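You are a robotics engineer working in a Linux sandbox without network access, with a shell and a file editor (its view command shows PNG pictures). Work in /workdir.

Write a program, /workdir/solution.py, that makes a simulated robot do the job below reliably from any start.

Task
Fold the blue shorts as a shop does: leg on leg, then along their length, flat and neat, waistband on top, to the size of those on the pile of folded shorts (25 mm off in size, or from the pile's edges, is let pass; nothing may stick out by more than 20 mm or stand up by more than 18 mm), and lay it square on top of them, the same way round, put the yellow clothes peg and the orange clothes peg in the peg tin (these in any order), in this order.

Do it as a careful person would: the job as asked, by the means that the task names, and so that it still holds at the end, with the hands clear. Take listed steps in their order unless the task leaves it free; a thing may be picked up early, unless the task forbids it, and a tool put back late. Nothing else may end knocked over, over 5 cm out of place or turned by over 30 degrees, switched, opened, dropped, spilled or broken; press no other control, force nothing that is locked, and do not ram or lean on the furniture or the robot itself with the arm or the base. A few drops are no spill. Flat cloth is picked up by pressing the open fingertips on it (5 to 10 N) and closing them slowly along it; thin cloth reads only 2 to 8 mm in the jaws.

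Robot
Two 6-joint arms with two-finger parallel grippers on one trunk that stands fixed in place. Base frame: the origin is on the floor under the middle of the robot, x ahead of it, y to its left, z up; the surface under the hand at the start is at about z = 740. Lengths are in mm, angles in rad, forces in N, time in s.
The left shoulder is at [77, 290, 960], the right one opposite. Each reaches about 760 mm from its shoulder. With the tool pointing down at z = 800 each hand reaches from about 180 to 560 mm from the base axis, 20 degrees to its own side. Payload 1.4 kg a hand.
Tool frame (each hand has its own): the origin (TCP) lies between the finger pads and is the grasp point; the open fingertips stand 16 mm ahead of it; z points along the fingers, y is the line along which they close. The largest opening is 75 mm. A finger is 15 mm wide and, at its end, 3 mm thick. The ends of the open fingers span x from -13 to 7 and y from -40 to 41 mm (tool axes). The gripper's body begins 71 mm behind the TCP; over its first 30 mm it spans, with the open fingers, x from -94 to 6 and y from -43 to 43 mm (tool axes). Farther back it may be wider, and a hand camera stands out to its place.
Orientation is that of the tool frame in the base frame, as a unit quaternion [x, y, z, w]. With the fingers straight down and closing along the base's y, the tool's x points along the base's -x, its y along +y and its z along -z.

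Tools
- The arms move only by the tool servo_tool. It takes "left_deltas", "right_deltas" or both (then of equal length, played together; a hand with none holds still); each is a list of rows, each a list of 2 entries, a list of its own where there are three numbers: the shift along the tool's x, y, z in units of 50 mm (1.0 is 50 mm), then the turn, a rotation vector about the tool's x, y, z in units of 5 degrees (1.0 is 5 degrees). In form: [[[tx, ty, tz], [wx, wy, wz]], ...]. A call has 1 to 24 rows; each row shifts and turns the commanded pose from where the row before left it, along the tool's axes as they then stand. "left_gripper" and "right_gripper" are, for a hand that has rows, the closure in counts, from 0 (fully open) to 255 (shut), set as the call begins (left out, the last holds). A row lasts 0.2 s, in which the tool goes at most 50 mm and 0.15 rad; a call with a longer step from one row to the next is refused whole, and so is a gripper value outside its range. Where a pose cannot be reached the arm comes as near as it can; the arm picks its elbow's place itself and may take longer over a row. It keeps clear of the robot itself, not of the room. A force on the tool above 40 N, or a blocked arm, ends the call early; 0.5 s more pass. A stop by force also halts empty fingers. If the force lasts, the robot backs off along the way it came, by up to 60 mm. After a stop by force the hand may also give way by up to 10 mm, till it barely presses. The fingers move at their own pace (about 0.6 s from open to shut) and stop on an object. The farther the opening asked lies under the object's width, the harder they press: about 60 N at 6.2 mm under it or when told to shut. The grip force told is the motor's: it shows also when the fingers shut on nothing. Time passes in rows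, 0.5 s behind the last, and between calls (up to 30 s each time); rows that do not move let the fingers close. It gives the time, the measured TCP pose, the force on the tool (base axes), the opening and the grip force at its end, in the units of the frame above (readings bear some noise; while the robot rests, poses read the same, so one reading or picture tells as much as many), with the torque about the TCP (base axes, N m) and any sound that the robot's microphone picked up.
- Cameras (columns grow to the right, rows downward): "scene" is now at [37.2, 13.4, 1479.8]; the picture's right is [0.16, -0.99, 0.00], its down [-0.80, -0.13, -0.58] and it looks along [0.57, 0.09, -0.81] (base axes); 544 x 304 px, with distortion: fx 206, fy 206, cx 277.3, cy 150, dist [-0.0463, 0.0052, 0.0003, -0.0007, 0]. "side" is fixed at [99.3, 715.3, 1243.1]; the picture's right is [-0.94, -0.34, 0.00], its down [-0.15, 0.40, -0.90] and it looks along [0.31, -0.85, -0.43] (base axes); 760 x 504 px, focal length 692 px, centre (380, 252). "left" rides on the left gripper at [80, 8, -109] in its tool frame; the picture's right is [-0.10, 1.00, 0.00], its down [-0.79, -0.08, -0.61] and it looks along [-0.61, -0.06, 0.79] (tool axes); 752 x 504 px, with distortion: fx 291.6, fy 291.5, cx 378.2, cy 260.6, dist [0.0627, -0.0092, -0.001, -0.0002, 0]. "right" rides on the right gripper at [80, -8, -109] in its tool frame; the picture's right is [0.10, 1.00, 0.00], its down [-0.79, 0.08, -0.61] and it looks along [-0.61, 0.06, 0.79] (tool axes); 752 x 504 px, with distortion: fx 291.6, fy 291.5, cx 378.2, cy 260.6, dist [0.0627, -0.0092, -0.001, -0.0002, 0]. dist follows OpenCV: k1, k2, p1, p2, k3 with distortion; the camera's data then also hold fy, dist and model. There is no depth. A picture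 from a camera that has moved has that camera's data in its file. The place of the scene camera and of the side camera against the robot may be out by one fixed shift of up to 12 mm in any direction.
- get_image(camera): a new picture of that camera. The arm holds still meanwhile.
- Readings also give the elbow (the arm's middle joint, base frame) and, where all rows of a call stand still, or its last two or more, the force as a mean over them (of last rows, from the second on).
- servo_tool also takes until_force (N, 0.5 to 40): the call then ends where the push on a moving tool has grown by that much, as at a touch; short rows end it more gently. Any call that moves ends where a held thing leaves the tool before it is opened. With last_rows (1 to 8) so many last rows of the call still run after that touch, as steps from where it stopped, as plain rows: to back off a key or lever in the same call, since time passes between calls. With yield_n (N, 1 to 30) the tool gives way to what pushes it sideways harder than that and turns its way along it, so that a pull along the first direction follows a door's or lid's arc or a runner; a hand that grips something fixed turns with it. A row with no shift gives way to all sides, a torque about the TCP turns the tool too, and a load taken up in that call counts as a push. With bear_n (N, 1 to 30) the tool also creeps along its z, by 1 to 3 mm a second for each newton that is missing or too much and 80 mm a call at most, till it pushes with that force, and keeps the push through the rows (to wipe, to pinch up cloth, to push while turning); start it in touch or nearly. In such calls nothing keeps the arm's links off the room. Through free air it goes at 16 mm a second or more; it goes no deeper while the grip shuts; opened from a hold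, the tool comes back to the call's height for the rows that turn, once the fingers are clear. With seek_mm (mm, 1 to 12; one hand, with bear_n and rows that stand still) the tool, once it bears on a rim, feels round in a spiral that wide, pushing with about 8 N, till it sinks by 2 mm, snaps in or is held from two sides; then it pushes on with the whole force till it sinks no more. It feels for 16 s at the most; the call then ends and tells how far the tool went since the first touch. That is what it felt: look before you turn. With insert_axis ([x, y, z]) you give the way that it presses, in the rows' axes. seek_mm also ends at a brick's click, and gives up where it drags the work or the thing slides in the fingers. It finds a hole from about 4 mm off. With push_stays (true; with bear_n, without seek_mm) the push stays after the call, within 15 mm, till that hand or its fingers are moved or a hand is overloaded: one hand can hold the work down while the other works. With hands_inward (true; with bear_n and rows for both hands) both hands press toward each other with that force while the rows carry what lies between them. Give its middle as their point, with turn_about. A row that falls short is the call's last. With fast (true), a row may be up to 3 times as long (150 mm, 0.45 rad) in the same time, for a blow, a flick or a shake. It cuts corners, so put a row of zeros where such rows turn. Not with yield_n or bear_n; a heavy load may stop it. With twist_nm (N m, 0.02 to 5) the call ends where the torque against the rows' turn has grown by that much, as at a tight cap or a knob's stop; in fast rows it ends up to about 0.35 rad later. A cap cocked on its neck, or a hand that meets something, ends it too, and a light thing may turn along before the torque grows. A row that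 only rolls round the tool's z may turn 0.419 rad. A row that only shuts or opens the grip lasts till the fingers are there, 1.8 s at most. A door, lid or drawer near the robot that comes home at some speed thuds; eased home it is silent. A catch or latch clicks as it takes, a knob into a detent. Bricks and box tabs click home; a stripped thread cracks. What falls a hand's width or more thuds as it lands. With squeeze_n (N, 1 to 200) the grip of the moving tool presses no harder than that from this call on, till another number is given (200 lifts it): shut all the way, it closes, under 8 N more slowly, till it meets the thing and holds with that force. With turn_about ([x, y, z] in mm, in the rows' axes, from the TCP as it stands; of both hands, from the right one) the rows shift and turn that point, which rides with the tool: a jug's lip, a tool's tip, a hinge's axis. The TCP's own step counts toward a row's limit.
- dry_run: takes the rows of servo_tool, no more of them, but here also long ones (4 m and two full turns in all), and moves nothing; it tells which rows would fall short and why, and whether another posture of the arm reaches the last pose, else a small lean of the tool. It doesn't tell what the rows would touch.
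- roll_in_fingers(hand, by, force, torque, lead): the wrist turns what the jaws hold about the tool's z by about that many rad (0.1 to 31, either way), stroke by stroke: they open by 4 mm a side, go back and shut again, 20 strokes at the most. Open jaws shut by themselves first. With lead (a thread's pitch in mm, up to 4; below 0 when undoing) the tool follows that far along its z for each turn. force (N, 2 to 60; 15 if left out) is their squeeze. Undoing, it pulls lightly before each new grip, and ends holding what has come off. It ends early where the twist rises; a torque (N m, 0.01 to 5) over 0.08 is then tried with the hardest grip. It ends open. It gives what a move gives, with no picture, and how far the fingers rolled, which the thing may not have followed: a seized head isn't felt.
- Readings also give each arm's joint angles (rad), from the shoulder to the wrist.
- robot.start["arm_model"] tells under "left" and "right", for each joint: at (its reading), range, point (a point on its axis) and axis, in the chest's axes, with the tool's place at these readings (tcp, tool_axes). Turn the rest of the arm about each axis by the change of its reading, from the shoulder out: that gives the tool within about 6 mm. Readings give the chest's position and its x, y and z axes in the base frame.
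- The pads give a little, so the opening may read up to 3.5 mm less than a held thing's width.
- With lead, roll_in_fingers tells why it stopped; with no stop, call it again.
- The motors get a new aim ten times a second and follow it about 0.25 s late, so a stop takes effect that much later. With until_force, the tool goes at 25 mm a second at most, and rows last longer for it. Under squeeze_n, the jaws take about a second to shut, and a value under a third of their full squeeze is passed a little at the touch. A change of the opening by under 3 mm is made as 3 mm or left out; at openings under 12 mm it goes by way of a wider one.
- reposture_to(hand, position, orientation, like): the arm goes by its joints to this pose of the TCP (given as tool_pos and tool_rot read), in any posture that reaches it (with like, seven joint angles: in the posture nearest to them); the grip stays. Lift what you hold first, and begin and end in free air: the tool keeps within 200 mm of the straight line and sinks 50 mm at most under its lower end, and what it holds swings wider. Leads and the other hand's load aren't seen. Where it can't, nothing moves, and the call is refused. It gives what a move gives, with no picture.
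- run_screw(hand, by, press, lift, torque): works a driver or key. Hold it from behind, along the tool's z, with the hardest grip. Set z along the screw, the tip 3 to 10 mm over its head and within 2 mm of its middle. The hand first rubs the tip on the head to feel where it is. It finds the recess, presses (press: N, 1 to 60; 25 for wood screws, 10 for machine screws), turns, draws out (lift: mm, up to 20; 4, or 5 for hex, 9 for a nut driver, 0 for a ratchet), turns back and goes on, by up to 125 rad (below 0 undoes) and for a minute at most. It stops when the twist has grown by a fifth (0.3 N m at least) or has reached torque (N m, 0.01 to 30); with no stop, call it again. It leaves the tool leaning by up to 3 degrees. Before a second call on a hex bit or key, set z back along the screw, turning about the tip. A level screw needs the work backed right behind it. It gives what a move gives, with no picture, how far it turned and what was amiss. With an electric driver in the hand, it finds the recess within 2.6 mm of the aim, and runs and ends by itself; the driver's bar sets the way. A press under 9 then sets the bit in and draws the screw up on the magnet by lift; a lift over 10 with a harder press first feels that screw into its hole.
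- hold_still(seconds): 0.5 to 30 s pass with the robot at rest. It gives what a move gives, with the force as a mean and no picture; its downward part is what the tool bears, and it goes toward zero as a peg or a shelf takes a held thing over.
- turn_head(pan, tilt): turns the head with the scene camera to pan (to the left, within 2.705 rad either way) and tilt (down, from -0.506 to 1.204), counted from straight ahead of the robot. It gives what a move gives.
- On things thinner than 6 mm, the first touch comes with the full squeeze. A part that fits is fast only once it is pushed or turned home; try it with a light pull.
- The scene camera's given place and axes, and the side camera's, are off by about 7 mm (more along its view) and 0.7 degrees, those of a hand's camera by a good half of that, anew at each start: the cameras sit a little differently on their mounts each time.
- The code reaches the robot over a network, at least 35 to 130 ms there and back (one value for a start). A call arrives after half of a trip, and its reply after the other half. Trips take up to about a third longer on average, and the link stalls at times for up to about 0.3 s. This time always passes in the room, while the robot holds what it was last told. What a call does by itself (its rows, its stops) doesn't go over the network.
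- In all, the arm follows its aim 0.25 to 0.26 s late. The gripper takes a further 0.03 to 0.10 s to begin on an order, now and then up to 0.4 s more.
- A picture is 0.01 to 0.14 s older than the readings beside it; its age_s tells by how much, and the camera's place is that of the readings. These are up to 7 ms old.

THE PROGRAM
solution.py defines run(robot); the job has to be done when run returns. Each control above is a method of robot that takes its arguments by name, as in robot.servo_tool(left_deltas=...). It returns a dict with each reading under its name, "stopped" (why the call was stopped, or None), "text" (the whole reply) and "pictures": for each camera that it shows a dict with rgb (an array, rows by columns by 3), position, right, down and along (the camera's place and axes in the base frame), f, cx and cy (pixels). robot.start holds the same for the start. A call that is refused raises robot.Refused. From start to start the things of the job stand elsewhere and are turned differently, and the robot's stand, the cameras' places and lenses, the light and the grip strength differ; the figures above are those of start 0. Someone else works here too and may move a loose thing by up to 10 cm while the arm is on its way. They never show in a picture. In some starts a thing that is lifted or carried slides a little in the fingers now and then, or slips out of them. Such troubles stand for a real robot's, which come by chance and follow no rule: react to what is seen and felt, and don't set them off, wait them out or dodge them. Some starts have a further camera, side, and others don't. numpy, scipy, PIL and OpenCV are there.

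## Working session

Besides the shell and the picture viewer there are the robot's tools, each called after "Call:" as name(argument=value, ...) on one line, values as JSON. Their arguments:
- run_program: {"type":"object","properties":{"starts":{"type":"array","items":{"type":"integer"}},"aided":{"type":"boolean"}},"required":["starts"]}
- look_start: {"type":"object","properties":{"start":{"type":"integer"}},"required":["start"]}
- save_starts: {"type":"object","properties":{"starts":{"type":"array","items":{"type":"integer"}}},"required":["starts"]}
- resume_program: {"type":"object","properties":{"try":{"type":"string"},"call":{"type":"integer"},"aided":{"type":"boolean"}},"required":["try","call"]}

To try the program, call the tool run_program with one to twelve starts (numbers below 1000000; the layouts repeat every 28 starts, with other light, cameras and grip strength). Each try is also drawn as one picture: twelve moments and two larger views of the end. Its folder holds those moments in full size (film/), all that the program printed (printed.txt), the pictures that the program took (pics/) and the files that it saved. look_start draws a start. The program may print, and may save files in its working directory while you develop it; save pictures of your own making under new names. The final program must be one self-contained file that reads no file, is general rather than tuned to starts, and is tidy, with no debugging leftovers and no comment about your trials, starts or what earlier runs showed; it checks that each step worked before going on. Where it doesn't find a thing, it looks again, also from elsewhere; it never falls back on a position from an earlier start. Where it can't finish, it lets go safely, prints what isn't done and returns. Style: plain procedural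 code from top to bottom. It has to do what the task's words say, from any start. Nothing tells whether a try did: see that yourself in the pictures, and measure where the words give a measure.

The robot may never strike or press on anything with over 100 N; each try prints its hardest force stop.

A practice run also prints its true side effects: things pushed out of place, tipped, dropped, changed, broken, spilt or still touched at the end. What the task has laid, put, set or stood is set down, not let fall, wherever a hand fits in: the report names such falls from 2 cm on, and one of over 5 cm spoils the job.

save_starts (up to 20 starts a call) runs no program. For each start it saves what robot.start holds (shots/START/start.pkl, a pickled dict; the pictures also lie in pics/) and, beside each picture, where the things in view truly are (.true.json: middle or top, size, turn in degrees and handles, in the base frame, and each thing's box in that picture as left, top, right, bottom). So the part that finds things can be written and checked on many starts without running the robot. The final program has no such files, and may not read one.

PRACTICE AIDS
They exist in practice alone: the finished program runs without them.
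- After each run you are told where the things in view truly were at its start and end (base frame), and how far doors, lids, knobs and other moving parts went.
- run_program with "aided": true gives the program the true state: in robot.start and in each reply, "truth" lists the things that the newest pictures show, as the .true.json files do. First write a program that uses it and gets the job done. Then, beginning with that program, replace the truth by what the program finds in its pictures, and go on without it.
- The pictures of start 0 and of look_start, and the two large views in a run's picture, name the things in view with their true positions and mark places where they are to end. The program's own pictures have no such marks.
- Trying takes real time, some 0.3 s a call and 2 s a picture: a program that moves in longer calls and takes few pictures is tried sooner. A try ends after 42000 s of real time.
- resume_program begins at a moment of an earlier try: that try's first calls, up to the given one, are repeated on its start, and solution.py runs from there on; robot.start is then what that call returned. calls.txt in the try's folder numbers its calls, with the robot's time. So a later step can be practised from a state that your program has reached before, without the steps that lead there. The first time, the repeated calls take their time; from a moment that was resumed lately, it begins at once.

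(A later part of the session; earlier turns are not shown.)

View /workdir/view/b22.png

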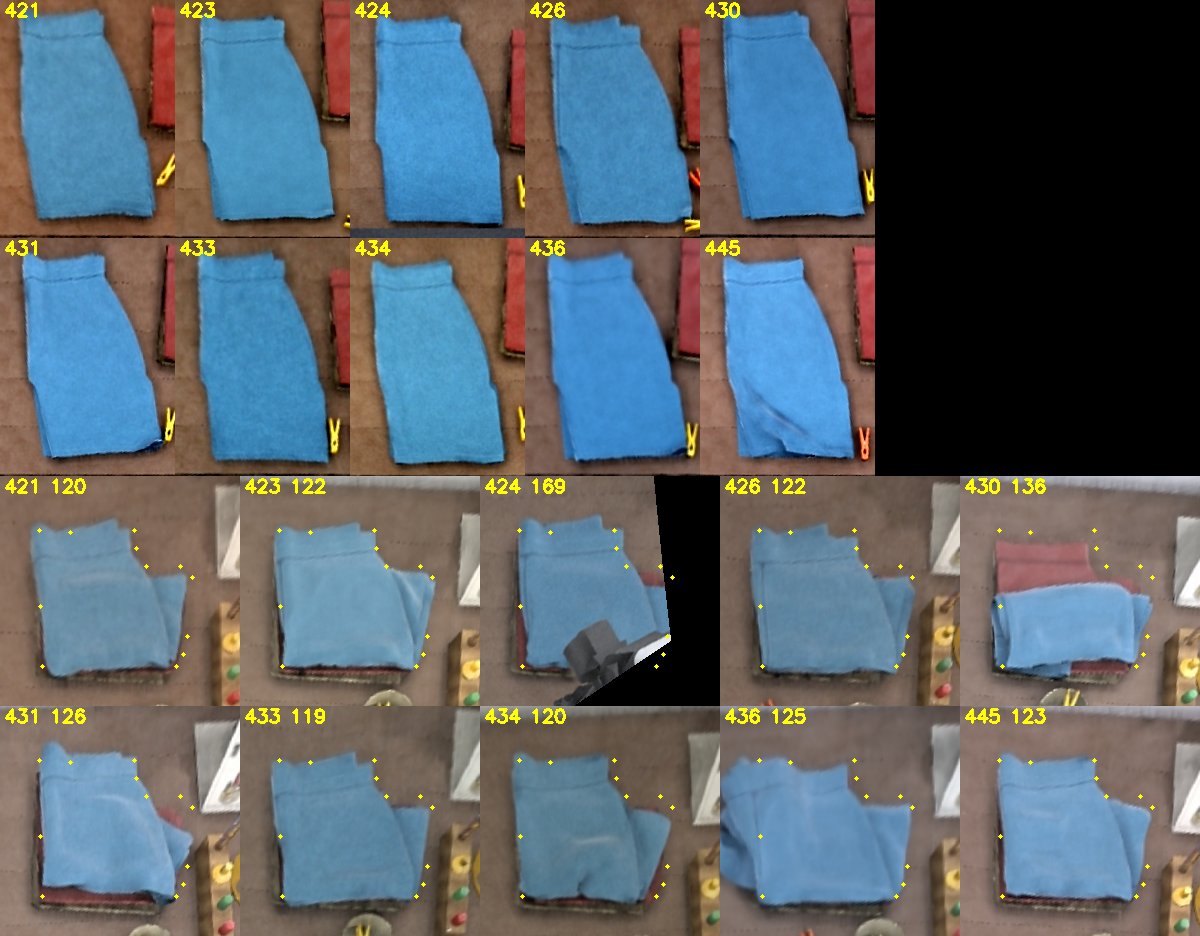

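```bash
cd /workdir; ls; ls dev; wc -l dev/sol.py; sed -n 1,420p dev/sol.py
```

```text
__pycache__
dev
pics
runs
shots
solution.py
start0
view
cam.py
ch2.py
chain.py
clr.py
crop.py
cs.py
devtail.py
e1.py
e10.py
e11.py
e12.py
e13.py
e14.py
e15.py
e16.py
e17.py
e2.py
e3.py
e4.py
e5.py
e6.py
e7.py
e8.py
e9.py
ff.sh
fin.py
fit1.py
ft.py
half.py
hc.py
ik.py
ikpart.py
kin.py
last.py
lay.pkl
lay.py
lib0.py
lib1.py
lib2.py
m2.py
m3.py
mc.py
mock.py
mont.py
mt.sh
ol.py
om.py
opt1.py
opt2.py
pc.py
r1.py
reg.py
res.py
see.py
seq.py
sol.py
sol_015.py
sol_019.py
strip.py
summ.py
summ.sh
t1.py
t2.py
t3.py
t4.py
top.py
wb.py
841 dev/sol.py
"""Fold the blue shorts, lay them on the pile, then put both clothes pegs in the tin.

Lengths are in mm and angles in degrees. A hand's pose is (fingertip point, rotation matrix).
A flat thing's frame is (x, y, heading); within it u runs away from the robot and v to the left.
"""
import cv2
import numpy as np
from scipy.optimize import least_squares
from scipy.spatial.transform import Rotation, Slerp

LEFT, RIGHT = HANDS = ('left', 'right')
TIP = np.array([0, 0, 14.0])
ARM_BASE = {LEFT: np.array([60, 300, 960.0]), RIGHT: np.array([60, -300, 960.0])}
JOINT_LOW = np.array([-1.536, 0.035, -1.536, 0.035, -2.059])
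JOINT_HIGH = np.array([2.059, 3.054, 1.536, 3.107, 2.059])
HEAD_VIEWS = ((0.3, 1.05), (-0.25, 1.1), (0.6, 0.95))
TABLE_AREA = (120, 1000, -700, 800)

TABLE_Z, CLOTH_Z, HALVED_Z, PILE_EDGE_Z, PILE_Z, RIM_Z, PLATFORM_Z = 740, 744, 748, 766, 772, 790, 860
TIN_RADIUS, PEG_LENGTH = 52, 76
# Outlines: the shorts from the middle of the hem line, the pile from its near left corner.
LEG = [(187, 0), (172, 14), (150, 20), (0, 36), (0, 316), (170, 299), (190, 286), (260, 275),
       (300, 264), (340, 248), (380, 230), (435, 200), (484, 195), (477, 0)]
FLAT_SHORTS = LEG + [(u, -v) for u, v in LEG[-2:0:-1]]
LEG_ON_LEG = [(u, -v) for u, v in LEG]
PILE = [(1, -5), (120, 0), (273, 2), (269, -60), (272, -188), (235, -192), (201, -212), (199, -280),
        (178, -303), (60, -294), (25, -286), (-1, -272)]
PILE_LENGTH = 278
# Swings that lay the hanging shorts out: (u from the farthest hold, height over the pile), 0.2 s apart.
LOW_SWING = ((-120, 313), (-60, 313), (0, 313), (0, 248), (0, 188), (-15, 153), (-35, 128))
LONG_SWING = ((-56, 361), (-129, 337), (-258, 356), (-165, 352), (-53, 359), (-5, 238), (-11, 104), (-45, 72))

state = {}


class Failed(Exception):
    """A step could not be done."""


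# ---------------------------------------------------------------- geometry

def turn(axis, angle):
    return Rotation.from_euler(axis, angle, degrees=True).as_matrix()


def downward(heading, tilt=0):
    """Fingers down, leaning by tilt toward heading; the camera is on the opposite side."""
    return turn('z', heading) @ turn('y', 180 - tilt)


def point(frame, u, v, z):
    return np.array([frame[0], frame[1], z]) + turn('z', frame[2]) @ [u, v, 0]


def within(frame, points):
    """The (u, v) of base-frame points."""
    return (np.asarray(points)[..., :2] - frame[:2]) @ turn('z', frame[2])[:2, :2]


def reachable(hand, pose, stretch=495):
    """Whether the arm takes this pose, off its joint limits and with the wrist within stretch."""
    tip, rot = pose
    wrist = tip - 180.3 * rot[:, 2] - 44.1 * rot[:, 0] - ARM_BASE[hand]
    out = np.array([*wrist[:2], 0]) / np.hypot(*wrist[:2])
    pitch = (np.arctan2(rot[:, 2] @ out, rot[2, 2]) + np.pi / 2) % (2 * np.pi) - np.pi / 2
    r, z = wrist @ out - 20 - 74 * np.sin(pitch), wrist[2] - 74 * np.cos(pitch)
    if not 20 < np.hypot(r, z) <= stretch:
        return False
    upper, lower = 264, 252.2
    bend = np.arccos((r * r + z * z - upper ** 2 - lower ** 2) / (2 * upper * lower))
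    shoulder = np.arctan2(r, z) - np.arctan2(lower * np.sin(bend), upper + lower * np.cos(bend))
    elbow = bend + np.arctan2(60, 245)
    swivel = np.arccos(np.clip(np.cross(out, rot[:, 2])[2], -1, 1))
    across = np.cos(pitch) * out - [0, 0, np.sin(pitch)]
    roll = np.arctan2(rot[:, 0] @ np.cross(rot[:, 2], across), rot[:, 0] @ across)
    joints = np.array([shoulder, elbow, pitch - shoulder - elbow, swivel, roll])
    return bool(((joints > JOINT_LOW + 0.05) & (joints < JOINT_HIGH - 0.05)).all())


def leaning(hand, tip, heading):
    """The most upright rotation with this heading in which the hand reaches the point."""
    out = np.degrees(np.arctan2(*(tip - ARM_BASE[hand])[1::-1]))
    for lean in range(0, 65, 5):
        rot = turn('z', out) @ turn('y', -lean) @ turn('z', -out) @ downward(heading)
        if reachable(hand, (tip, rot), 490):
            break
    return rot


# ---------------------------------------------------------------- moving

def read(hand):
    """The hand's pose as its motors tell it."""
    rot = Rotation.from_quat(state['reading'][hand + '_tool_rot']).as_matrix()
    return np.array(state['reading'][hand + '_tool_pos']) + rot @ TIP, rot


def as_true(hand, pose):
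    offset, skew = state['hand error'][hand]
    return pose[0] + offset, pose[1] @ skew


def as_read(hand, pose):
    offset, skew = state['hand error'][hand]
    return pose[0] - offset, pose[1] @ skew.T


def fingertips(hand):
    return as_true(hand, read(hand))[0]


def opening(hand):
    return state['reading'][hand + '_grip_width']


def apart(a, b):
    """Distance and angle (rad) between two poses."""
    shift = max(np.linalg.norm(b[0] - a[0]), np.linalg.norm(b[0] - a[0] - (b[1] - a[1]) @ TIP))
    return shift, Rotation.from_matrix(a[1].T @ b[1]).magnitude()


def rows_along(start, poses):
    rows = []
    for (p, r), (q, s) in zip([start] + poses, poses):
        shift = r.T @ (q - s @ TIP - p + r @ TIP)
        spin = Rotation.from_matrix(r.T @ s).as_rotvec(degrees=True)
        rows.append([(shift / 50).tolist(), (spin / 5).tolist()])
    return rows


def follow(paths, step=30, grip=None, **options):
    """Lead each hand through its poses in rows of at most step mm. False if the robot stopped."""
    aim = state['aim']
    fast = step > 50
    step_angle = min(0.44, step * 0.003) if fast else 0.145
    poses = {hand: [aim[hand]] for hand in paths}
    for goals in zip(*paths.values()):
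        goals = [as_read(hand, goal) for hand, goal in zip(paths, goals)]
        gaps = [apart(poses[hand][-1], goal) for hand, goal in zip(paths, goals)]
        count = int(max(max(d / step, a / step_angle) for d, a in gaps)) + 1
        for hand, (q, s) in zip(paths, goals):
            p, r = poses[hand][-1]
            rotations = Slerp([0, count], Rotation.from_matrix([r, s]))
            poses[hand] += [(p + (q - p) * k / count, rotations(k).as_matrix()) for k in range(1, count + 1)]
    if fast:
        options['fast'] = True
    for first in range(1, max(map(len, poses.values())), 24):
        for hand in paths:
            part = poses[hand][first:first + 24]
            options[hand + '_deltas'] = rows_along(aim[hand], part)
            if grip is not None:
                options[hand + '_gripper'] = int(round(255 * (1 - min(grip, 75) / 75)))
        reply = state['reading'] = state['robot'].servo_tool(**options)
        for hand in paths:
            aim[hand] = poses[hand][first:first + 24][-1]
            distance, angle = apart(aim[hand], read(hand))
            if reply['stopped'] or 'out of reach' in reply['text'] and (distance > 30 or angle > 0.1):
                aim[hand] = read(hand)
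        if reply['stopped']:
            print('Stopped:', reply['stopped'])
            return False
    return True


def go(goals, step=30, **options):
    return follow({hand: [pose] for hand, pose in goals.items()}, step, **options)


def shift(hands, by, step=20, **options):
    aims = {hand: as_true(hand, state['aim'][hand]) for hand in hands}
    return go({hand: (p + by, r) for hand, (p, r) in aims.items()}, step, **options)


def set_fingers(hands, width, **options):
    shift(hands, 0, grip=width, **options)


def settle(hand, goal, tries=1):
    """The soft arm rests off its aim: move the aim until the fingertips are at the goal."""
    for _ in range(tries):
        error = goal - fingertips(hand)
        if np.linalg.norm(error) > 2.5:
            shift([hand], np.clip(error, -25, 25), 8)


def come_down_to(hand, goal):
    """Reach the goal from above, so that the joints' friction does not bend the further way down."""
    for attempt in range(4):
        error = goal - fingertips(hand)
        if attempt and np.linalg.norm(error[:2]) < 3:
            return
        tip, rot = as_true(hand, state['aim'][hand])
        follow({hand: [(tip + error + [0, 0, 35], rot), (tip + error, rot)]}, 12)


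def stand_aside(hands=HANDS):
    """Take the hands out of the scene camera's view of the table."""
    aside = {LEFT: (np.array([300, 480, 950.0]), downward(45)),
             RIGHT: (np.array([220, -520, 1000.0]), downward(20, 10))}
    state['hand error'].update({hand: (np.zeros(3), np.eye(3)) for hand in hands})
    for _ in range(2):
        go({hand: aside[hand] for hand in hands}, 100)
        astray = [hand for hand in hands if np.any(np.array(apart(aside[hand], read(hand))) > (40, 0.15))]
        if not astray:
            return
        state['aim'].update({hand: read(hand) for hand in astray})


def press(poses, width, depth):
    """Set the open fingertips on the cloth and aim depth below it, which presses with about 10 N."""
    follow({hand: [(p + [0, 0, 40], r), (p + [0, 0, 10], r)] for hand, (p, r) in poses.items()}, grip=width)
    go({hand: (p + (p - fingertips(hand)) * [1, 1, 0] - [0, 0, depth], r) for hand, (p, r) in poses.items()}, 15)


def pinch(hands):
    """Close slowly along the cloth, then hold it firmly."""
    set_fingers(hands, 0, squeeze_n=5)
    set_fingers(hands, 0, squeeze_n=200)


# ---------------------------------------------------------------- pictures

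def corrected(picture, camera):
    """The picture with its camera's place corrected and its colours balanced on the robot's own grey."""
    axes = np.array([picture['right'], picture['down'], picture['along']])
    error = state['camera error'][camera]
    position = picture['position'] + (error if camera == 'scene' else error @ axes)
    rgb = picture['rgb'].astype(np.float32) + 1
    picture = dict(picture, rgb=rgb, position=position, axes=axes)
    grey = top_view(picture, PLATFORM_Z, (70, 150, -200, 200), 4.0)[0] if camera == 'scene' else rgb[400:480, 300:450]
    warmth, yellowness = tints(grey)
    rgb *= np.exp([-np.nanmedian(warmth), 0, np.nanmedian(yellowness) + 0.03])
    table = coloured(rgb, 'table') > 0
    rgb *= 100 / (np.median(rgb[..., 1][table]) if table.mean() > 0.03 else 105)
    return picture


def look(camera):
    return corrected(state['robot'].get_image(camera=camera)['pictures'][camera], camera)


def pixel(picture, points):
    x, y, depth = np.moveaxis((points - picture['position']) @ picture['axes'].T, -1, 0)
    x, y = x / np.maximum(depth, 1), y / np.maximum(depth, 1)
    k1, k2, p1, p2, k3 = picture.get('dist', np.zeros(5))
    r2 = x * x + y * y
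    gain = 1 + k1 * r2 + k2 * r2 ** 2 + k3 * r2 ** 3
    column = picture['f'] * (x * gain + 2 * p1 * x * y + p2 * (r2 + 2 * x * x)) + picture['cx']
    row = picture.get('fy', picture['f']) * (y * gain + 2 * p2 * x * y + p1 * (r2 + 2 * y * y)) + picture['cy']
    return np.where(((r2 < 3.2) & (depth > 1))[..., None], np.stack([column, row], -1), -9)


def top_view(picture, z, area, step, frame=(0, 0, 0)):
    """The colours (NaN where unseen) and the (u, v) of a grid on the level plane at z."""
    u, v = np.meshgrid(np.arange(area[0], area[1], step), np.arange(area[2], area[3], step), indexing='ij')
    points = np.dstack([u, v, 0 * u]) @ turn('z', frame[2]).T + [frame[0], frame[1], z]
    pixels = pixel(picture, points).astype(np.float32)
    return cv2.remap(picture['rgb'], pixels, None, cv2.INTER_LINEAR, borderValue=[np.nan] * 3), np.dstack([u, v])


def around(place, radius):
    return place[0] - radius, place[0] + radius, place[1] - radius, place[1] + radius


def tints(rgb):
    return np.log(rgb[..., 0] / rgb[..., 1]), np.log(rgb[..., 1] / rgb[..., 2])


def coloured(rgb, colour):
    """Which pixels have the colour."""
    warmth, yellowness = tints(rgb)
    tests = {'blue': (warmth < -0.09) & (warmth + yellowness < -0.2),
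             'red': (warmth > 0.32) & (yellowness < 0.2),
             'yellow': (warmth < 0.33) & (yellowness > 0.4),
             'orange': (warmth > 0.4) & (yellowness > 0.2),
             'tin': (abs(warmth - 0.04) < 0.06) & (abs(yellowness - 0.17) < 0.11) & (rgb[..., 1] > 60),
             'robot': (abs(warmth + 0.02) < 0.08) & (abs(yellowness + 0.03) < 0.09) & (rgb[..., 1] < 110),
             'table': (abs(warmth - 0.18) < 0.07) & (abs(yellowness - 0.13) < 0.1)}
    return (tests[colour] & (rgb.max(-1) > 20)).astype(np.uint8)


def patches(mask):
    """The mask's outer contours as (row, column) arrays, the largest first."""
    contours = cv2.findContours(mask, cv2.RETR_EXTERNAL, cv2.CHAIN_APPROX_NONE)[0]
    return [c[:, 0, ::-1] for c in sorted(contours, key=cv2.contourArea, reverse=True)]


# ---------------------------------------------------------------- finding things

def cloth_edge(picture, colour, z, area=TABLE_AREA, step=2.0):
    """Points round the largest patch of the colour, and which of them are its real edge."""
    rgb, xy = top_view(picture, z, area, step)
    found = patches(cv2.morphologyEx(coloured(rgb, colour), cv2.MORPH_OPEN, np.ones((3, 3))))
    if not found:
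        return np.zeros((0, 2)), np.zeros(0, bool)
    hidden = cv2.morphologyEx(coloured(rgb, 'robot') | np.isnan(rgb[..., 0]), cv2.MORPH_OPEN, np.ones((5, 5)))
    cells = tuple(found[0][::2].T)
    return xy[cells], cv2.dilate(hidden, np.ones((7, 7)))[cells] == 0


def off_outline(points, outline):
    corners = np.array(outline, float)
    sides = np.roll(corners, -1, 0) - corners
    offsets = points[:, None] - corners
    along = np.clip((offsets * sides).sum(-1) / (sides * sides).sum(-1), 0, 1)
    return np.linalg.norm(offsets - along[..., None] * sides, axis=-1).min(1)


def find_cloth(picture, colour, z, outline, free_scale=False):
    """Frame, scale and edge points of the cloth with this outline, or None."""
    edge, real = cloth_edge(picture, colour, z)
    if real.sum() < 120:
        return None

    def gaps(q):
        return off_outline(within(q, edge[real]) / (q[3] / 500 if free_scale else 1), outline)

    q = np.array([*(edge.min(0) + edge.max(0) - np.min(outline, 0) - np.max(outline, 0)) / 2, 0, 500])
    for tolerance in (20, 4):
        q = least_squares(gaps, q, loss='cauchy', f_scale=tolerance, x_scale=[1, 1, 0.2, 1], max_nfev=40).x
    return (q[:3], q[3] / 500, edge) if (gaps(q) < 15).mean() > 0.6 and abs(q[3] - 500) < 40 else None


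def find_flat_shorts(picture):
    return find_cloth(picture, 'blue', CLOTH_Z, FLAT_SHORTS, free_scale=True)


def find_halved_shorts(picture):
    return find_cloth(picture, 'blue', HALVED_Z, LEG_ON_LEG)


def find_pile(picture):
    return find_cloth(picture, 'red', PILE_EDGE_Z, PILE)


def find_peg(picture, colour, area=TABLE_AREA, step=2.0):
    """Frame of the bright, slim patch of the colour that is most like a peg, or None."""
    rgb, xy = top_view(picture, TABLE_Z + 9, area, step)
    mask = cv2.morphologyEx(coloured(rgb, colour), cv2.MORPH_CLOSE, np.ones((int(8 / step) | 1,) * 2))
    best, least = None, 2.5
    for patch in patches(mask)[:12]:
        points = xy[tuple(patch.T)].astype(np.float32)
        hull = cv2.convexHull(points)
        if cv2.contourArea(hull) < 500:
            continue
        moments = cv2.moments(hull)
        heading = np.degrees(np.arctan2(2 * moments['mu11'], moments['mu20'] - moments['mu02'])) / 2
        local = within(np.array([0, 0, heading]), points)
        length, width = np.ptp(local, axis=0)
        middle = (local.min(0) + local.max(0)) / 2
        frame = np.array([*point((0, 0, heading), *middle, 0)[:2], heading])
        u, v = np.moveaxis(abs(within(frame, xy)), -1, 0)
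        inside = (u < length / 2) & (v < width / 2)
        ring = (u < length / 2 + 14) & (v < width / 2 + 14) & ~inside
        bright = np.nanpercentile(rgb[inside][:, 0], 85)
        cost = (abs(length - 78) / 20 + max(width - 30, 0) / 6 + max(170 - bright, 0) / 25
                + 2 * (1 - coloured(rgb[ring], 'table').mean()))
        if cost < least:
            best, least = frame, cost
    return best


def find_tin(picture, area=TABLE_AREA, step=2.0):
    """Middle of the tin, from its silhouette on the plane of its rim, or None."""
    rgb, xy = top_view(picture, RIM_Z, area, step)
    evidence = coloured(rgb, 'tin').astype(np.float32) - coloured(rgb, 'table')
    eye = picture['position']
    shrink = (eye[2] - RIM_Z) / (eye[2] - TABLE_Z)
    angles = np.linspace(0, 2 * np.pi, 48)
    rim = TIN_RADIUS * np.stack([np.cos(angles), np.sin(angles)], -1)
    place, half = xy.mean((0, 1)), int(85 / step)
    for _ in range(3):
        foot = (0.94 * rim + place - eye[:2]) * shrink + eye[:2] - place
        body = np.zeros((2 * half + 1,) * 2, np.uint8)
        cv2.fillConvexPoly(body, cv2.convexHull(np.int32(np.round(np.vstack([rim, foot])[:, ::-1] / step + half))), 1)
        ring = cv2.dilate(body, cv2.getStructuringElement(cv2.MORPH_ELLIPSE, (int(28 / step) | 1,) * 2)) - body
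        scores = [cv2.filter2D(evidence, -1, k / np.float32(k.sum()), borderType=cv2.BORDER_CONSTANT)
                  for k in (body, ring)]
        score = np.minimum(scores[0], 0.5 + scores[0] / 2) - 0.6 * scores[1]
        best = np.unravel_index(score.argmax(), score.shape)
        place = xy[best]
    return place if scores[0][best] > 0.35 and scores[1][best] < -0.15 else None


def search(find, name):
    """Look for a thing with the scene camera, from other head poses if need be."""
    for view in (HEAD_VIEWS[0],) + HEAD_VIEWS:
        if view != state['head']:
            state['robot'].turn_head(pan=view[0], tilt=view[1])
            state['head'] = view
        found = find(look('scene'))
        if found is not None:
            return found
        stand_aside()
    raise Failed('cannot find ' + name)


# ---------------------------------------------------------------- calibrating

def align_hand_camera(hand):
    """With blue cloth behind the open fingers, put the camera where it sees their tips in place."""
    picture = look(hand)
    tip, rot = read(hand)
    misses = []
    for side in (-1, 1):
        expected = pixel(picture, tip + rot @ [4.3, side * (opening(hand) / 2 + 2), 2])
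        column, row = np.round(expected).astype(int) - 25
        rows, columns = np.nonzero(coloured(picture['rgb'][row:row + 60, column:column + 51], 'blue') == 0)
        if len(rows) and rows.min() > 0:
            misses.append([column + columns[rows < rows.min() + 3].mean(), row + rows.min()] - expected)
    if len(misses) == 2 and np.linalg.norm(misses[0] - misses[1]) < 10:
        depth = (tip - picture['position']) @ picture['axes'][2]
        state['camera error'][hand][:2] -= np.mean(misses, 0) * depth / picture['f']


def locate_hand(hand, colour, z, outline, frame):
    """Learn how the hand truly stands in this posture from its view of a cloth's known outline."""
    picture = look(hand)
    tip, rot = read(hand)
    edge, real = cloth_edge(picture, colour, z, around(tip, 400), 1.5)
```

```bash
cd /workdir; sed -n 420,900p dev/sol.py
```

```text
    edge, real = cloth_edge(picture, colour, z, around(tip, 400), 1.5)
    rays = np.column_stack([edge, np.full(len(edge), z)])[real] - picture['position']
    weights = 250 * abs(rays[:, 2]) / (rays ** 2).sum(1)
    rays, weights = rays[weights > 0.15], weights[weights > 0.15]
    if len(rays) < 50:
        return False

    def gaps(q):
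        skew = rot @ Rotation.from_rotvec(q[3:], degrees=True).as_matrix() @ rot.T
        eye, turned = tip + q[:3] + skew @ (picture['position'] - tip), rays @ skew.T
        return off_outline(within(frame, eye + turned * (z - eye[2]) / turned[:, 2:]), outline) * weights

    def misfit(q, tolerance):
        robust = tolerance * np.sqrt(np.log1p((gaps(q) / tolerance) ** 2))
        return np.concatenate([robust * np.sqrt(30 / len(rays)), q / [12, 12, 8, 2, 2, 2]])

    q = np.zeros(6)
    for tolerance in (20, 6, 2):
        q = least_squares(misfit, q, args=(tolerance,), x_scale=[4, 4, 4, 1, 1, 1], max_nfev=40).x
    if (gaps(q) < 4).mean() < 0.6 or np.linalg.norm(q[:3]) > 55 or np.linalg.norm(q[3:]) > 10:
        return False
    state['hand error'][hand] = q[:3], Rotation.from_rotvec(q[3:], degrees=True).as_matrix()
    return True


def locate_from(poses, colour, z, outline, frame, width):
    """Take the hands to these poses and locate them there, else from higher up."""
    go(poses, 100, grip=width)
    lost = list(poses)
    for _ in range(3):
        set_fingers(lost, width)
        lost = [hand for hand in lost if not locate_hand(hand, colour, z, outline, frame)]
        if not lost:
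            return True
        shift(lost, np.array([0, 0, 40]), 45)
    return False


# ---------------------------------------------------------------- leg on leg

def hem_in_view(frame):
    rgb, _ = top_view(look('scene'), TABLE_Z, (-16, -6, -280, 280), 2.0, frame)
    return coloured(rgb, 'table').mean() > 0.5


def slide_shorts_out(frame):
    """Press on the shorts with both hands and slide them away from the robot's platform."""
    slide = np.array([max(243 - frame[0], 30), 0, 0])
    spots = {LEFT: point(frame, 400, 165, CLOTH_Z), RIGHT: point(frame, 400, -165, CLOTH_Z)}
    poses = {hand: (spot, leaning(hand, spot + slide, 0)) for hand, spot in spots.items()}
    go({hand: (p + [-40, 0, 150], r) for hand, (p, r) in poses.items()}, 100)
    press(poses, 75, 18)
    shift(HANDS, slide, 15)
    shift(HANDS, np.array([-20, 0, 110]), 45)
    stand_aside()


def survey_flat_shorts():
    """Their frame, once they lie clear of the platform. Their size tells the scene camera's height."""
    scale = search(find_flat_shorts, 'the flat blue shorts')[1]
    height = state['robot'].start['pictures']['scene']['position'][2] - CLOTH_Z
    state['camera error']['scene'][2] += height * (1 / scale - 1)
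    for slides_left in (2, 1, 0):
        frame = search(find_flat_shorts, 'the flat blue shorts')[0]
        if hem_in_view(frame) or not slides_left:
            return frame
        slide_shorts_out(frame)


def pinch_hem(frame, rot):
    """Gather the left leg's hem near its corner. One finger starts off the edge, so that both plies come along."""
    for u, least in ((18, 2.9), (18, 2.9), (24, 2.9), (14, 0.7), (28, 0.7)):
        press({LEFT: (point(frame, u, 280, CLOTH_Z), rot)}, 54, 19)
        pinch([LEFT])
        if opening(LEFT) > least:
            return
        set_fingers([LEFT], 54)
        shift([LEFT], np.array([0, 0, 55]), 45)
    raise Failed('cannot pinch the hem')


def smooth_hem(frame, rot):
    """The pinched corner stays standing. Spread the fingers behind it: the lower holds, the other strokes."""
    for u in (90, 60):
        press({LEFT: (point(frame, u, -294, HALVED_Z), rot @ turn('x', 7))}, 18, 18)
        for width in (37, 56, 75):
            shift([LEFT], turn('z', frame[2]) @ [-13, 0, 0], grip=width)
        go({LEFT: (as_true(LEFT, state['aim'][LEFT])[0], rot @ turn('x', -4))})
        shift([LEFT], np.array([0, 0, 65]))


def fold_leg_on_leg():
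    frame = survey_flat_shorts()
    heading = frame[2]
    tilt = next((t for t in (0, 10, 15, 20, 25)
                 if reachable(LEFT, (point(frame, 85, -300, 790), downward(heading - 90, t)), 492)), 30)
    go({LEFT: (point(frame, 70, 170, 820), downward(heading))}, 100, grip=40)
    set_fingers([LEFT], 40)
    align_hand_camera(LEFT)

    # Locate the hand where it will let go, then where it will pinch.
    errors = []
    for v, rot in ((-295, downward(heading - 90, tilt)), (285, downward(heading + 90, tilt))):
        go({LEFT: (point(frame, 50, 0, 850), downward(heading))}, 100)
        if not locate_from({LEFT: (point(frame, 35, v, 805), rot)}, 'blue', CLOTH_Z, FLAT_SHORTS, frame, 40):
            raise Failed('the hand camera does not see the hem where it should be')
        errors.append(state['hand error'][LEFT])
    state['camera error']['scene'][:2] -= (errors[0][0] + errors[1][0])[:2] / 2

    # A low arc that bulges forward keeps the leg taut, so that it lands without pleats.
    pinch_hem(frame, downward(heading + 90, tilt))
    end = point(frame, 38, -within(frame, fingertips(LEFT))[1] - 8, CLOTH_Z + 38)
    state['hand error'][LEFT] = errors[0]
    start = as_true(LEFT, state['aim'][LEFT])[0]
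    arc = []
    for s in np.linspace(0, 1, 25)[1:]:
        tip = start + (end - start) * s + turn('z', heading) @ [80 * np.sin(np.pi * s) ** 0.8, 0, 0]
        tip[2] = CLOTH_Z + np.interp(s, [0, 0.04, 0.1, 0.17, 0.25, 0.42, 0.93, 1], [0, 36, 59, 69, 69, 56, 54, 44])
        arc.append((tip, downward(heading + 90 - 180 * min(1, 2 * s) ** 0.8, tilt * abs(2 * s - 1))))
    follow({LEFT: arc}, 149)
    settle(LEFT, end, 2)
    shift([LEFT], np.array([0, 0, CLOTH_Z + 12 - fingertips(LEFT)[2]]), 12)
    set_fingers([LEFT], 30)
    shift([LEFT], np.array([0, 0, 65]))
    smooth_hem(frame, arc[-1][1])
    go({LEFT: (np.array([330, 200, 950.0]), downward(-40, 10))}, 100)
    stand_aside()


# ---------------------------------------------------------------- along the length, onto the pile

def holding(frame, u, z, pitch, right_tilt):
    """Both hands' poses on a line across the frame, the fingers pitched forward by pitch.

    The right hand is tilted only as far as its reach needs, to keep its camera over the cloth.
    The left turns with the pitch to point along its arm, which lets it reach farthest.
    """
    forward = turn('y', -pitch)
    rots = {LEFT: turn('z', -np.interp(pitch, [60, 90], [0, 12])) @ forward @ downward(-90, 33),
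            RIGHT: forward @ downward(85, right_tilt)}
    return {hand: (point(frame, u, state['grips'][hand], z), turn('z', frame[2]) @ rots[hand]) for hand in HANDS}


def carry(waypoints, step):
    return follow({hand: [(w[hand][0] + state['sag'][hand], w[hand][1]) for w in waypoints] for hand in HANDS}, step)


def over_pile(pile, u, z, pitch, right_tilt=-8):
    """Holding poses within reach: the left hand may pitch more and the right less, else u is cut short."""
    def reaches(hand, pose):
        return reachable(hand, as_read(hand, (pose[0] + state['sag'][hand], pose[1])), 506)

    for u in np.arange(u, u - 300, -4):
        lefts = [holding(pile, u, z, p, right_tilt)[LEFT] for p in np.arange(pitch, 91, 5)]
        left = next((pose for pose in lefts if reaches(LEFT, pose)), None)
        if left:
            rights = [holding(pile, u, z, p, right_tilt)[RIGHT] for p in np.arange(pitch, 25, -5)]
            return {LEFT: left, RIGHT: next((pose for pose in rights if reaches(RIGHT, pose)), rights[0])}
    raise Failed('the pile is out of reach')


def allow_for_sag(poses, axes):
    """Add what the hands miss the poses by to their later aims, sideways alike for both."""
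    misses = np.array([poses[hand][0] - fingertips(hand) for hand in HANDS])
    misses[:, 1] = misses[:, 1].mean()
    for hand, miss in zip(HANDS, misses):
        state['sag'][hand] = np.clip(state['sag'][hand] + miss * axes, -40, 40)


def pinch_across(poses, hands):
    """Gather both legs in each of the hands. The opening tells one leg from two."""
    press({hand: poses[hand] for hand in hands}, 75, 22)
    pinch(hands)
    for roll in (0, 4, -4):
        weak = [hand for hand in hands if opening(hand) < 5.5]
        if not weak:
            break
        set_fingers(weak, 75)
        if roll:
            press({hand: (poses[hand][0], poses[hand][1] @ turn('x', roll)) for hand in weak}, 75, 26)
        else:
            shift(weak, np.array([0, 0, -6]))
        pinch(weak)
    if min(map(opening, HANDS)) < 1:
        raise Failed('cannot pinch the shorts across')


def lift_halved_shorts(pile):
    """Lift them by their cross fold, so that waist and hem hang down side by side."""
    frame, _, edge = search(find_halved_shorts, 'the shorts lying leg on leg')
    outline = cv2.approxPolyDP(edge.astype(np.float32), 2, True)[:, 0]
    local = within(frame, edge)
    fold = np.median(local[(abs(local[:, 0] - 225) < 25) & (local[:, 1] > -100), 1])
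    frame = np.array([*point(frame, 0, fold, 0)[:2], frame[2]])
    state['grips'] = {LEFT: -24, RIGHT: -250}
    state['sag'] = {hand: np.zeros(3) for hand in HANDS}

    # Locate the empty hands over the pile, in the posture in which they will lay the shorts down.
    if not locate_from(over_pile(pile, 20, 890, 50, 0), 'red', PILE_EDGE_Z, PILE, pile, 75):
        print('The hand cameras did not both match the pile.')
    errors_at_pile = dict(state['hand error'])

    tilt = next((t for t in (15, 20, 25, 30)
                 if reachable(RIGHT, holding(frame, 203, 785, 0, t)[RIGHT], 500)), 35)
    if not locate_from(holding(frame, 200, 840, 0, tilt), 'blue', HALVED_Z, outline, np.zeros(3), 75):
        print('The hand cameras did not both match the shorts.')
    spots, weak = holding(frame, 190, HALVED_Z - 2, 0, tilt), HANDS
    for attempts_left in (2, 1, 0):
        pinch_across(spots, weak)
        left = within(frame, fingertips(LEFT))[1]
        state['grips'] = {LEFT: left, RIGHT: left - np.linalg.norm(fingertips(LEFT) - fingertips(RIGHT)) + 2}
        carry([holding(frame, 192, 800, 0, tilt), holding(frame, 196, 880, 12, tilt - 2)], 40)
        weak = [hand for hand in HANDS if opening(hand) < 4.3]
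        if not weak or not attempts_left:
            break
        carry([holding(frame, 190, 760, 0, tilt)], 30)
        set_fingers(weak, 75)
    carry([holding(frame, 200, 950, 25, tilt - 5), holding(frame - [0, 110, 0], 200, 1090, 45, tilt - 15)], 40)
    state['hand error'].update(errors_at_pile)
    state['grips'] = {hand: v + 7 for hand, v in state['grips'].items()}


def lay_out(pile):
    """Swing the hanging ends out over the pile's far edge, then draw the fold back to its near edge."""
    reach = within(pile, over_pile(pile, 220, 962, 85)[LEFT][0])[0]
    far, swing = (reach, LOW_SWING) if reach > 215 else (min(reach, 150), LONG_SWING)
    ready, *path = [over_pile(pile, far + u, PILE_Z + height, np.interp(height, [70, 200, 300], [70, 85, 90]))
                    for u, height in swing]
    carry([ready], 40)
    carry([ready] * 3, 40)
    allow_for_sag(ready, [0, 1, 1])
    carry([ready] * 5, 40)
    carry(path, 149)
    near = over_pile(pile, 22, PILE_Z + 30, 50)
    carry([over_pile(pile, min(far - 50, 85), PILE_Z + 60, 55), near], 20)
    allow_for_sag(near, [1, 1, 1])


def blue_over_pile(pile):
    """Where the scene camera sees blue at the packet's height, and that grid's u and v."""
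    rgb, uv = top_view(look('scene'), PILE_Z + 16, (-80, 420, -420, 120), 2.0, pile)
    return cv2.morphologyEx(coloured(rgb, 'blue'), cv2.MORPH_OPEN, np.ones((3, 3))) > 0, uv[:, 0, 0], uv[0, :, 1]


def measure_waistband(blue, u, v):
    """The u of its edge (median and least) and the v of its left and right ends."""
    band = (u > 235) & (u < 260)
    left = np.median(np.where(blue, v, -420).max(1)[band])
    right = np.median(np.where(blue, v, 120).min(1)[band])
    edge = np.where(blue, u[:, None], -80).max(0)[abs(v - np.clip(left, -60, 60) + 95) < 70]
    return np.median(edge), edge.min(), left, right


def fold_onto_pile():
    pile = search(find_pile, 'the pile of folded shorts')[0]
    lift_halved_shorts(pile)
    seen = find_pile(look('scene'))
    if seen is not None and np.linalg.norm(seen[0][:2] - pile[:2]) > 15:
        pile = seen[0]
    for attempts_left in (2, 1, 0):
        if min(map(opening, HANDS)) < 1:
            raise Failed('the shorts slipped out of the fingers')
        lay_out(pile)
        waist, shortest, left, right = measure_waistband(*blue_over_pile(pile))
        print(f'Laid out: waistband at {waist:.0f} (least {shortest:.0f}), from {left:.0f} to {right:.0f}.')
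        if (waist > 265 and shortest > 250) or not attempts_left:
            break
        state['sag'] = {hand: sag * [0, 1, 0] for hand, sag in state['sag'].items()}
        carry([over_pile(pile, 40, 900, 70), over_pile(pile, 40, 1080, 85)], 35)
    down = over_pile(pile, 12, PILE_Z + 11, 48, 5)
    carry([down], 12)
    for _ in range(2):
        allow_for_sag(down, [1, 1, 1])
        carry([down], 12)
    set_fingers(HANDS, 22)
    shift(HANDS, turn('z', pile[2]) @ [-45, 0, 55], 15)
    shift(HANDS, np.array([-30, 0, 90]), 45)
    stand_aside()
    waist, shortest, left, right = measure_waistband(*blue_over_pile(pile))
    print(f'On the pile: waistband at {waist:.0f} (least {shortest:.0f}), from {left:.0f} to {right:.0f}.')
    return max(abs(waist - PILE_LENGTH), PILE_LENGTH - shortest, abs(left)) < 25


# ---------------------------------------------------------------- the pegs

def peg_pose(peg, z):
    """Fingers across the peg, leaning back near the platform and forward near the pile."""
    heading = (peg[2] + 90) % 180 - 90
    if peg[0] < 235:
        heading = np.clip(heading, -35, 35)
    options = [(np.array([*point((*peg[:2], h), -15, 0, 0)[:2], z]), downward(h, tilt))
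               for tilt in (12 if peg[0] > 320 else -6, 25) for h in (heading, heading - np.copysign(180, heading))]
    return next((pose for pose in options if reachable(RIGHT, (pose[0] * [1, 1, 0] + [0, 0, 800], pose[1]))), options[0])


def holds_peg():
    return 10 < opening(RIGHT) < 30 and state['reading']['right_gripper_force'] > 5


def peg_view(peg, z):
    """As for the grip, but far enough ahead for the hand camera to see past the platform."""
    tip, rot = peg_pose(peg, z)
    return np.maximum(tip, [255, -np.inf, 0]), rot


def pick_up_peg(colour, peg):
    """Gives the height of the fingertips at the grip, or None if the peg is not in the hand."""
    go({RIGHT: peg_view(peg, 880)}, 100, grip=45)
    for _ in range(4):
        go({RIGHT: peg_view(peg, 820)}, 100)
        seen = find_peg(look(RIGHT), colour, around(peg, 170), 1.0)
        if seen is None:
            return None
        peg, moved = seen, np.linalg.norm(seen[:2] - peg[:2])
        if moved < 35:
            break
    go({RIGHT: peg_view(peg, 780)})
    seen = find_peg(look(RIGHT), colour, around(peg, 100), 1.0)
    if seen is None or np.linalg.norm(seen[:2] - peg[:2]) > 20:
        return None
    settle(RIGHT, peg_pose(seen, 772)[0], 3)
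    shift([RIGHT], np.array([0, 0, -36]), 8)
    set_fingers([RIGHT], 0, squeeze_n=25)
    z = fingertips(RIGHT)[2]
    return z if holds_peg() and shift([RIGHT], np.array([0, 0, 42])) and holds_peg() else None


def held_peg_middle(picture, colour):
    """How far along x the held peg's middle lies from the fingertips, from the end that the camera sees."""
    tip = fingertips(RIGHT)
    rgb, uv = top_view(picture, tip[2] + 15, (-80, 20, -20, 20), 1.0, (*tip[:2], 0))
    along = uv[coloured(rgb, colour) > 0][:, 0]
    return np.clip(np.percentile(along, 1) + PEG_LENGTH / 2, -30, 30) if len(along) > 100 else 4


def lies_in_tin(picture, colour, tin):
    rgb, xy = top_view(picture, TABLE_Z + 14, around(tin, 50), 1.0)
    return coloured(rgb, colour)[np.linalg.norm(xy - tin, axis=-1) < 42].sum() > 250


def set_peg_down(z):
    """Lower the fingertips slowly to z and let go. They shut again on the way up, to catch on nothing."""
    shift([RIGHT], np.array([0, 0, z - fingertips(RIGHT)[2]]), 6)
    set_fingers([RIGHT], opening(RIGHT) + 7)
    shift([RIGHT], np.array([0, 0, 35]), 8)
    shift([RIGHT], np.array([0, 0, 55]), 15, grip=12)


def set_peg_in_tin(colour, tin, z, side):
    """Carry the peg low, lift it over the rim and let go just above the tin's floor."""
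    rot = downward(0, 8 if tin[0] > 320 else -6)
    here = fingertips(RIGHT)
    way = np.array([*(tin - here[:2]), 0])
    rise = here + way * max(0, 1 - 125 / np.linalg.norm(way))
    held = state['aim'][RIGHT][1]
    if not follow({RIGHT: [(rise, held), (np.array([*rise[:2], z + 80]), held), (np.array([*tin, z + 80]), rot)]}, 45):
        return False
    for _ in range(4):
        picture = look(RIGHT)
        seen = find_tin(picture, around(tin, 170), 1.0)
        if seen is None or not holds_peg():
            return False
        if np.linalg.norm(seen - tin) < 25:
            break
        tin = seen
        go({RIGHT: (np.array([*tin, z + 80]), rot)})
    come_down_to(RIGHT, np.array([seen[0] - held_peg_middle(picture, colour) - 8, seen[1] + side, z + 66]))
    set_peg_down(z + 17)
    return lies_in_tin(look(RIGHT), colour, seen)


def put_peg_away(colour, side):
    for _ in range(5):
        tin = search(find_tin, 'the peg tin')
        if lies_in_tin(look('scene'), colour, tin):
            return True
        peg = search(lambda picture: find_peg(picture, colour), f'the {colour} peg')
        z = pick_up_peg(colour, peg)
        above = state['aim'][RIGHT]
        done = z is not None and set_peg_in_tin(colour, tin, z, side)
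        if holds_peg():
            go({RIGHT: (above[0] + [0, 0, 40], above[1])})
            set_peg_down((z or TABLE_Z) + 5)
        shift([RIGHT], np.array([0, 0, max(890 - fingertips(RIGHT)[2], 0)]), 45)
        stand_aside([RIGHT])
        if done:
            return True
    return False


# ---------------------------------------------------------------- the job

def let_go():
    """Lower whatever is still held, open the fingers and take the hands away."""
    busy = [hand for hand in HANDS if 1 < opening(hand) < 25]
    if busy:
        shift(busy, np.array([0, 0, min(0, 800 - min(fingertips(hand)[2] for hand in busy))]), until_force=15)
    set_fingers(HANDS, 35)
    shift(HANDS, np.array([0, 0, 90]))
    stand_aside()


def fold_shorts():
    fold_leg_on_leg()
    return fold_onto_pile()


def run(robot):
    state.update({'robot': robot, 'reading': robot.start, 'head': None,
                  'camera error': {camera: np.zeros(3) for camera in ('scene', *HANDS)},
                  'hand error': {hand: (np.zeros(3), np.eye(3)) for hand in HANDS}})
    state['aim'] = {hand: read(hand) for hand in HANDS}
    stand_aside()
    steps = (('the blue shorts folded square on the pile', fold_shorts),
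             ('the yellow peg in the tin', lambda: put_peg_away('yellow', -7)),
             ('the orange peg in the tin', lambda: put_peg_away('orange', 7)))
    for name, step in steps:
        try:
            print('Done:' if step() else 'Not done:', name)
        except (Failed, robot.Refused) as reason:
            print(f'Not done: {name} ({reason})')
            let_go()
```

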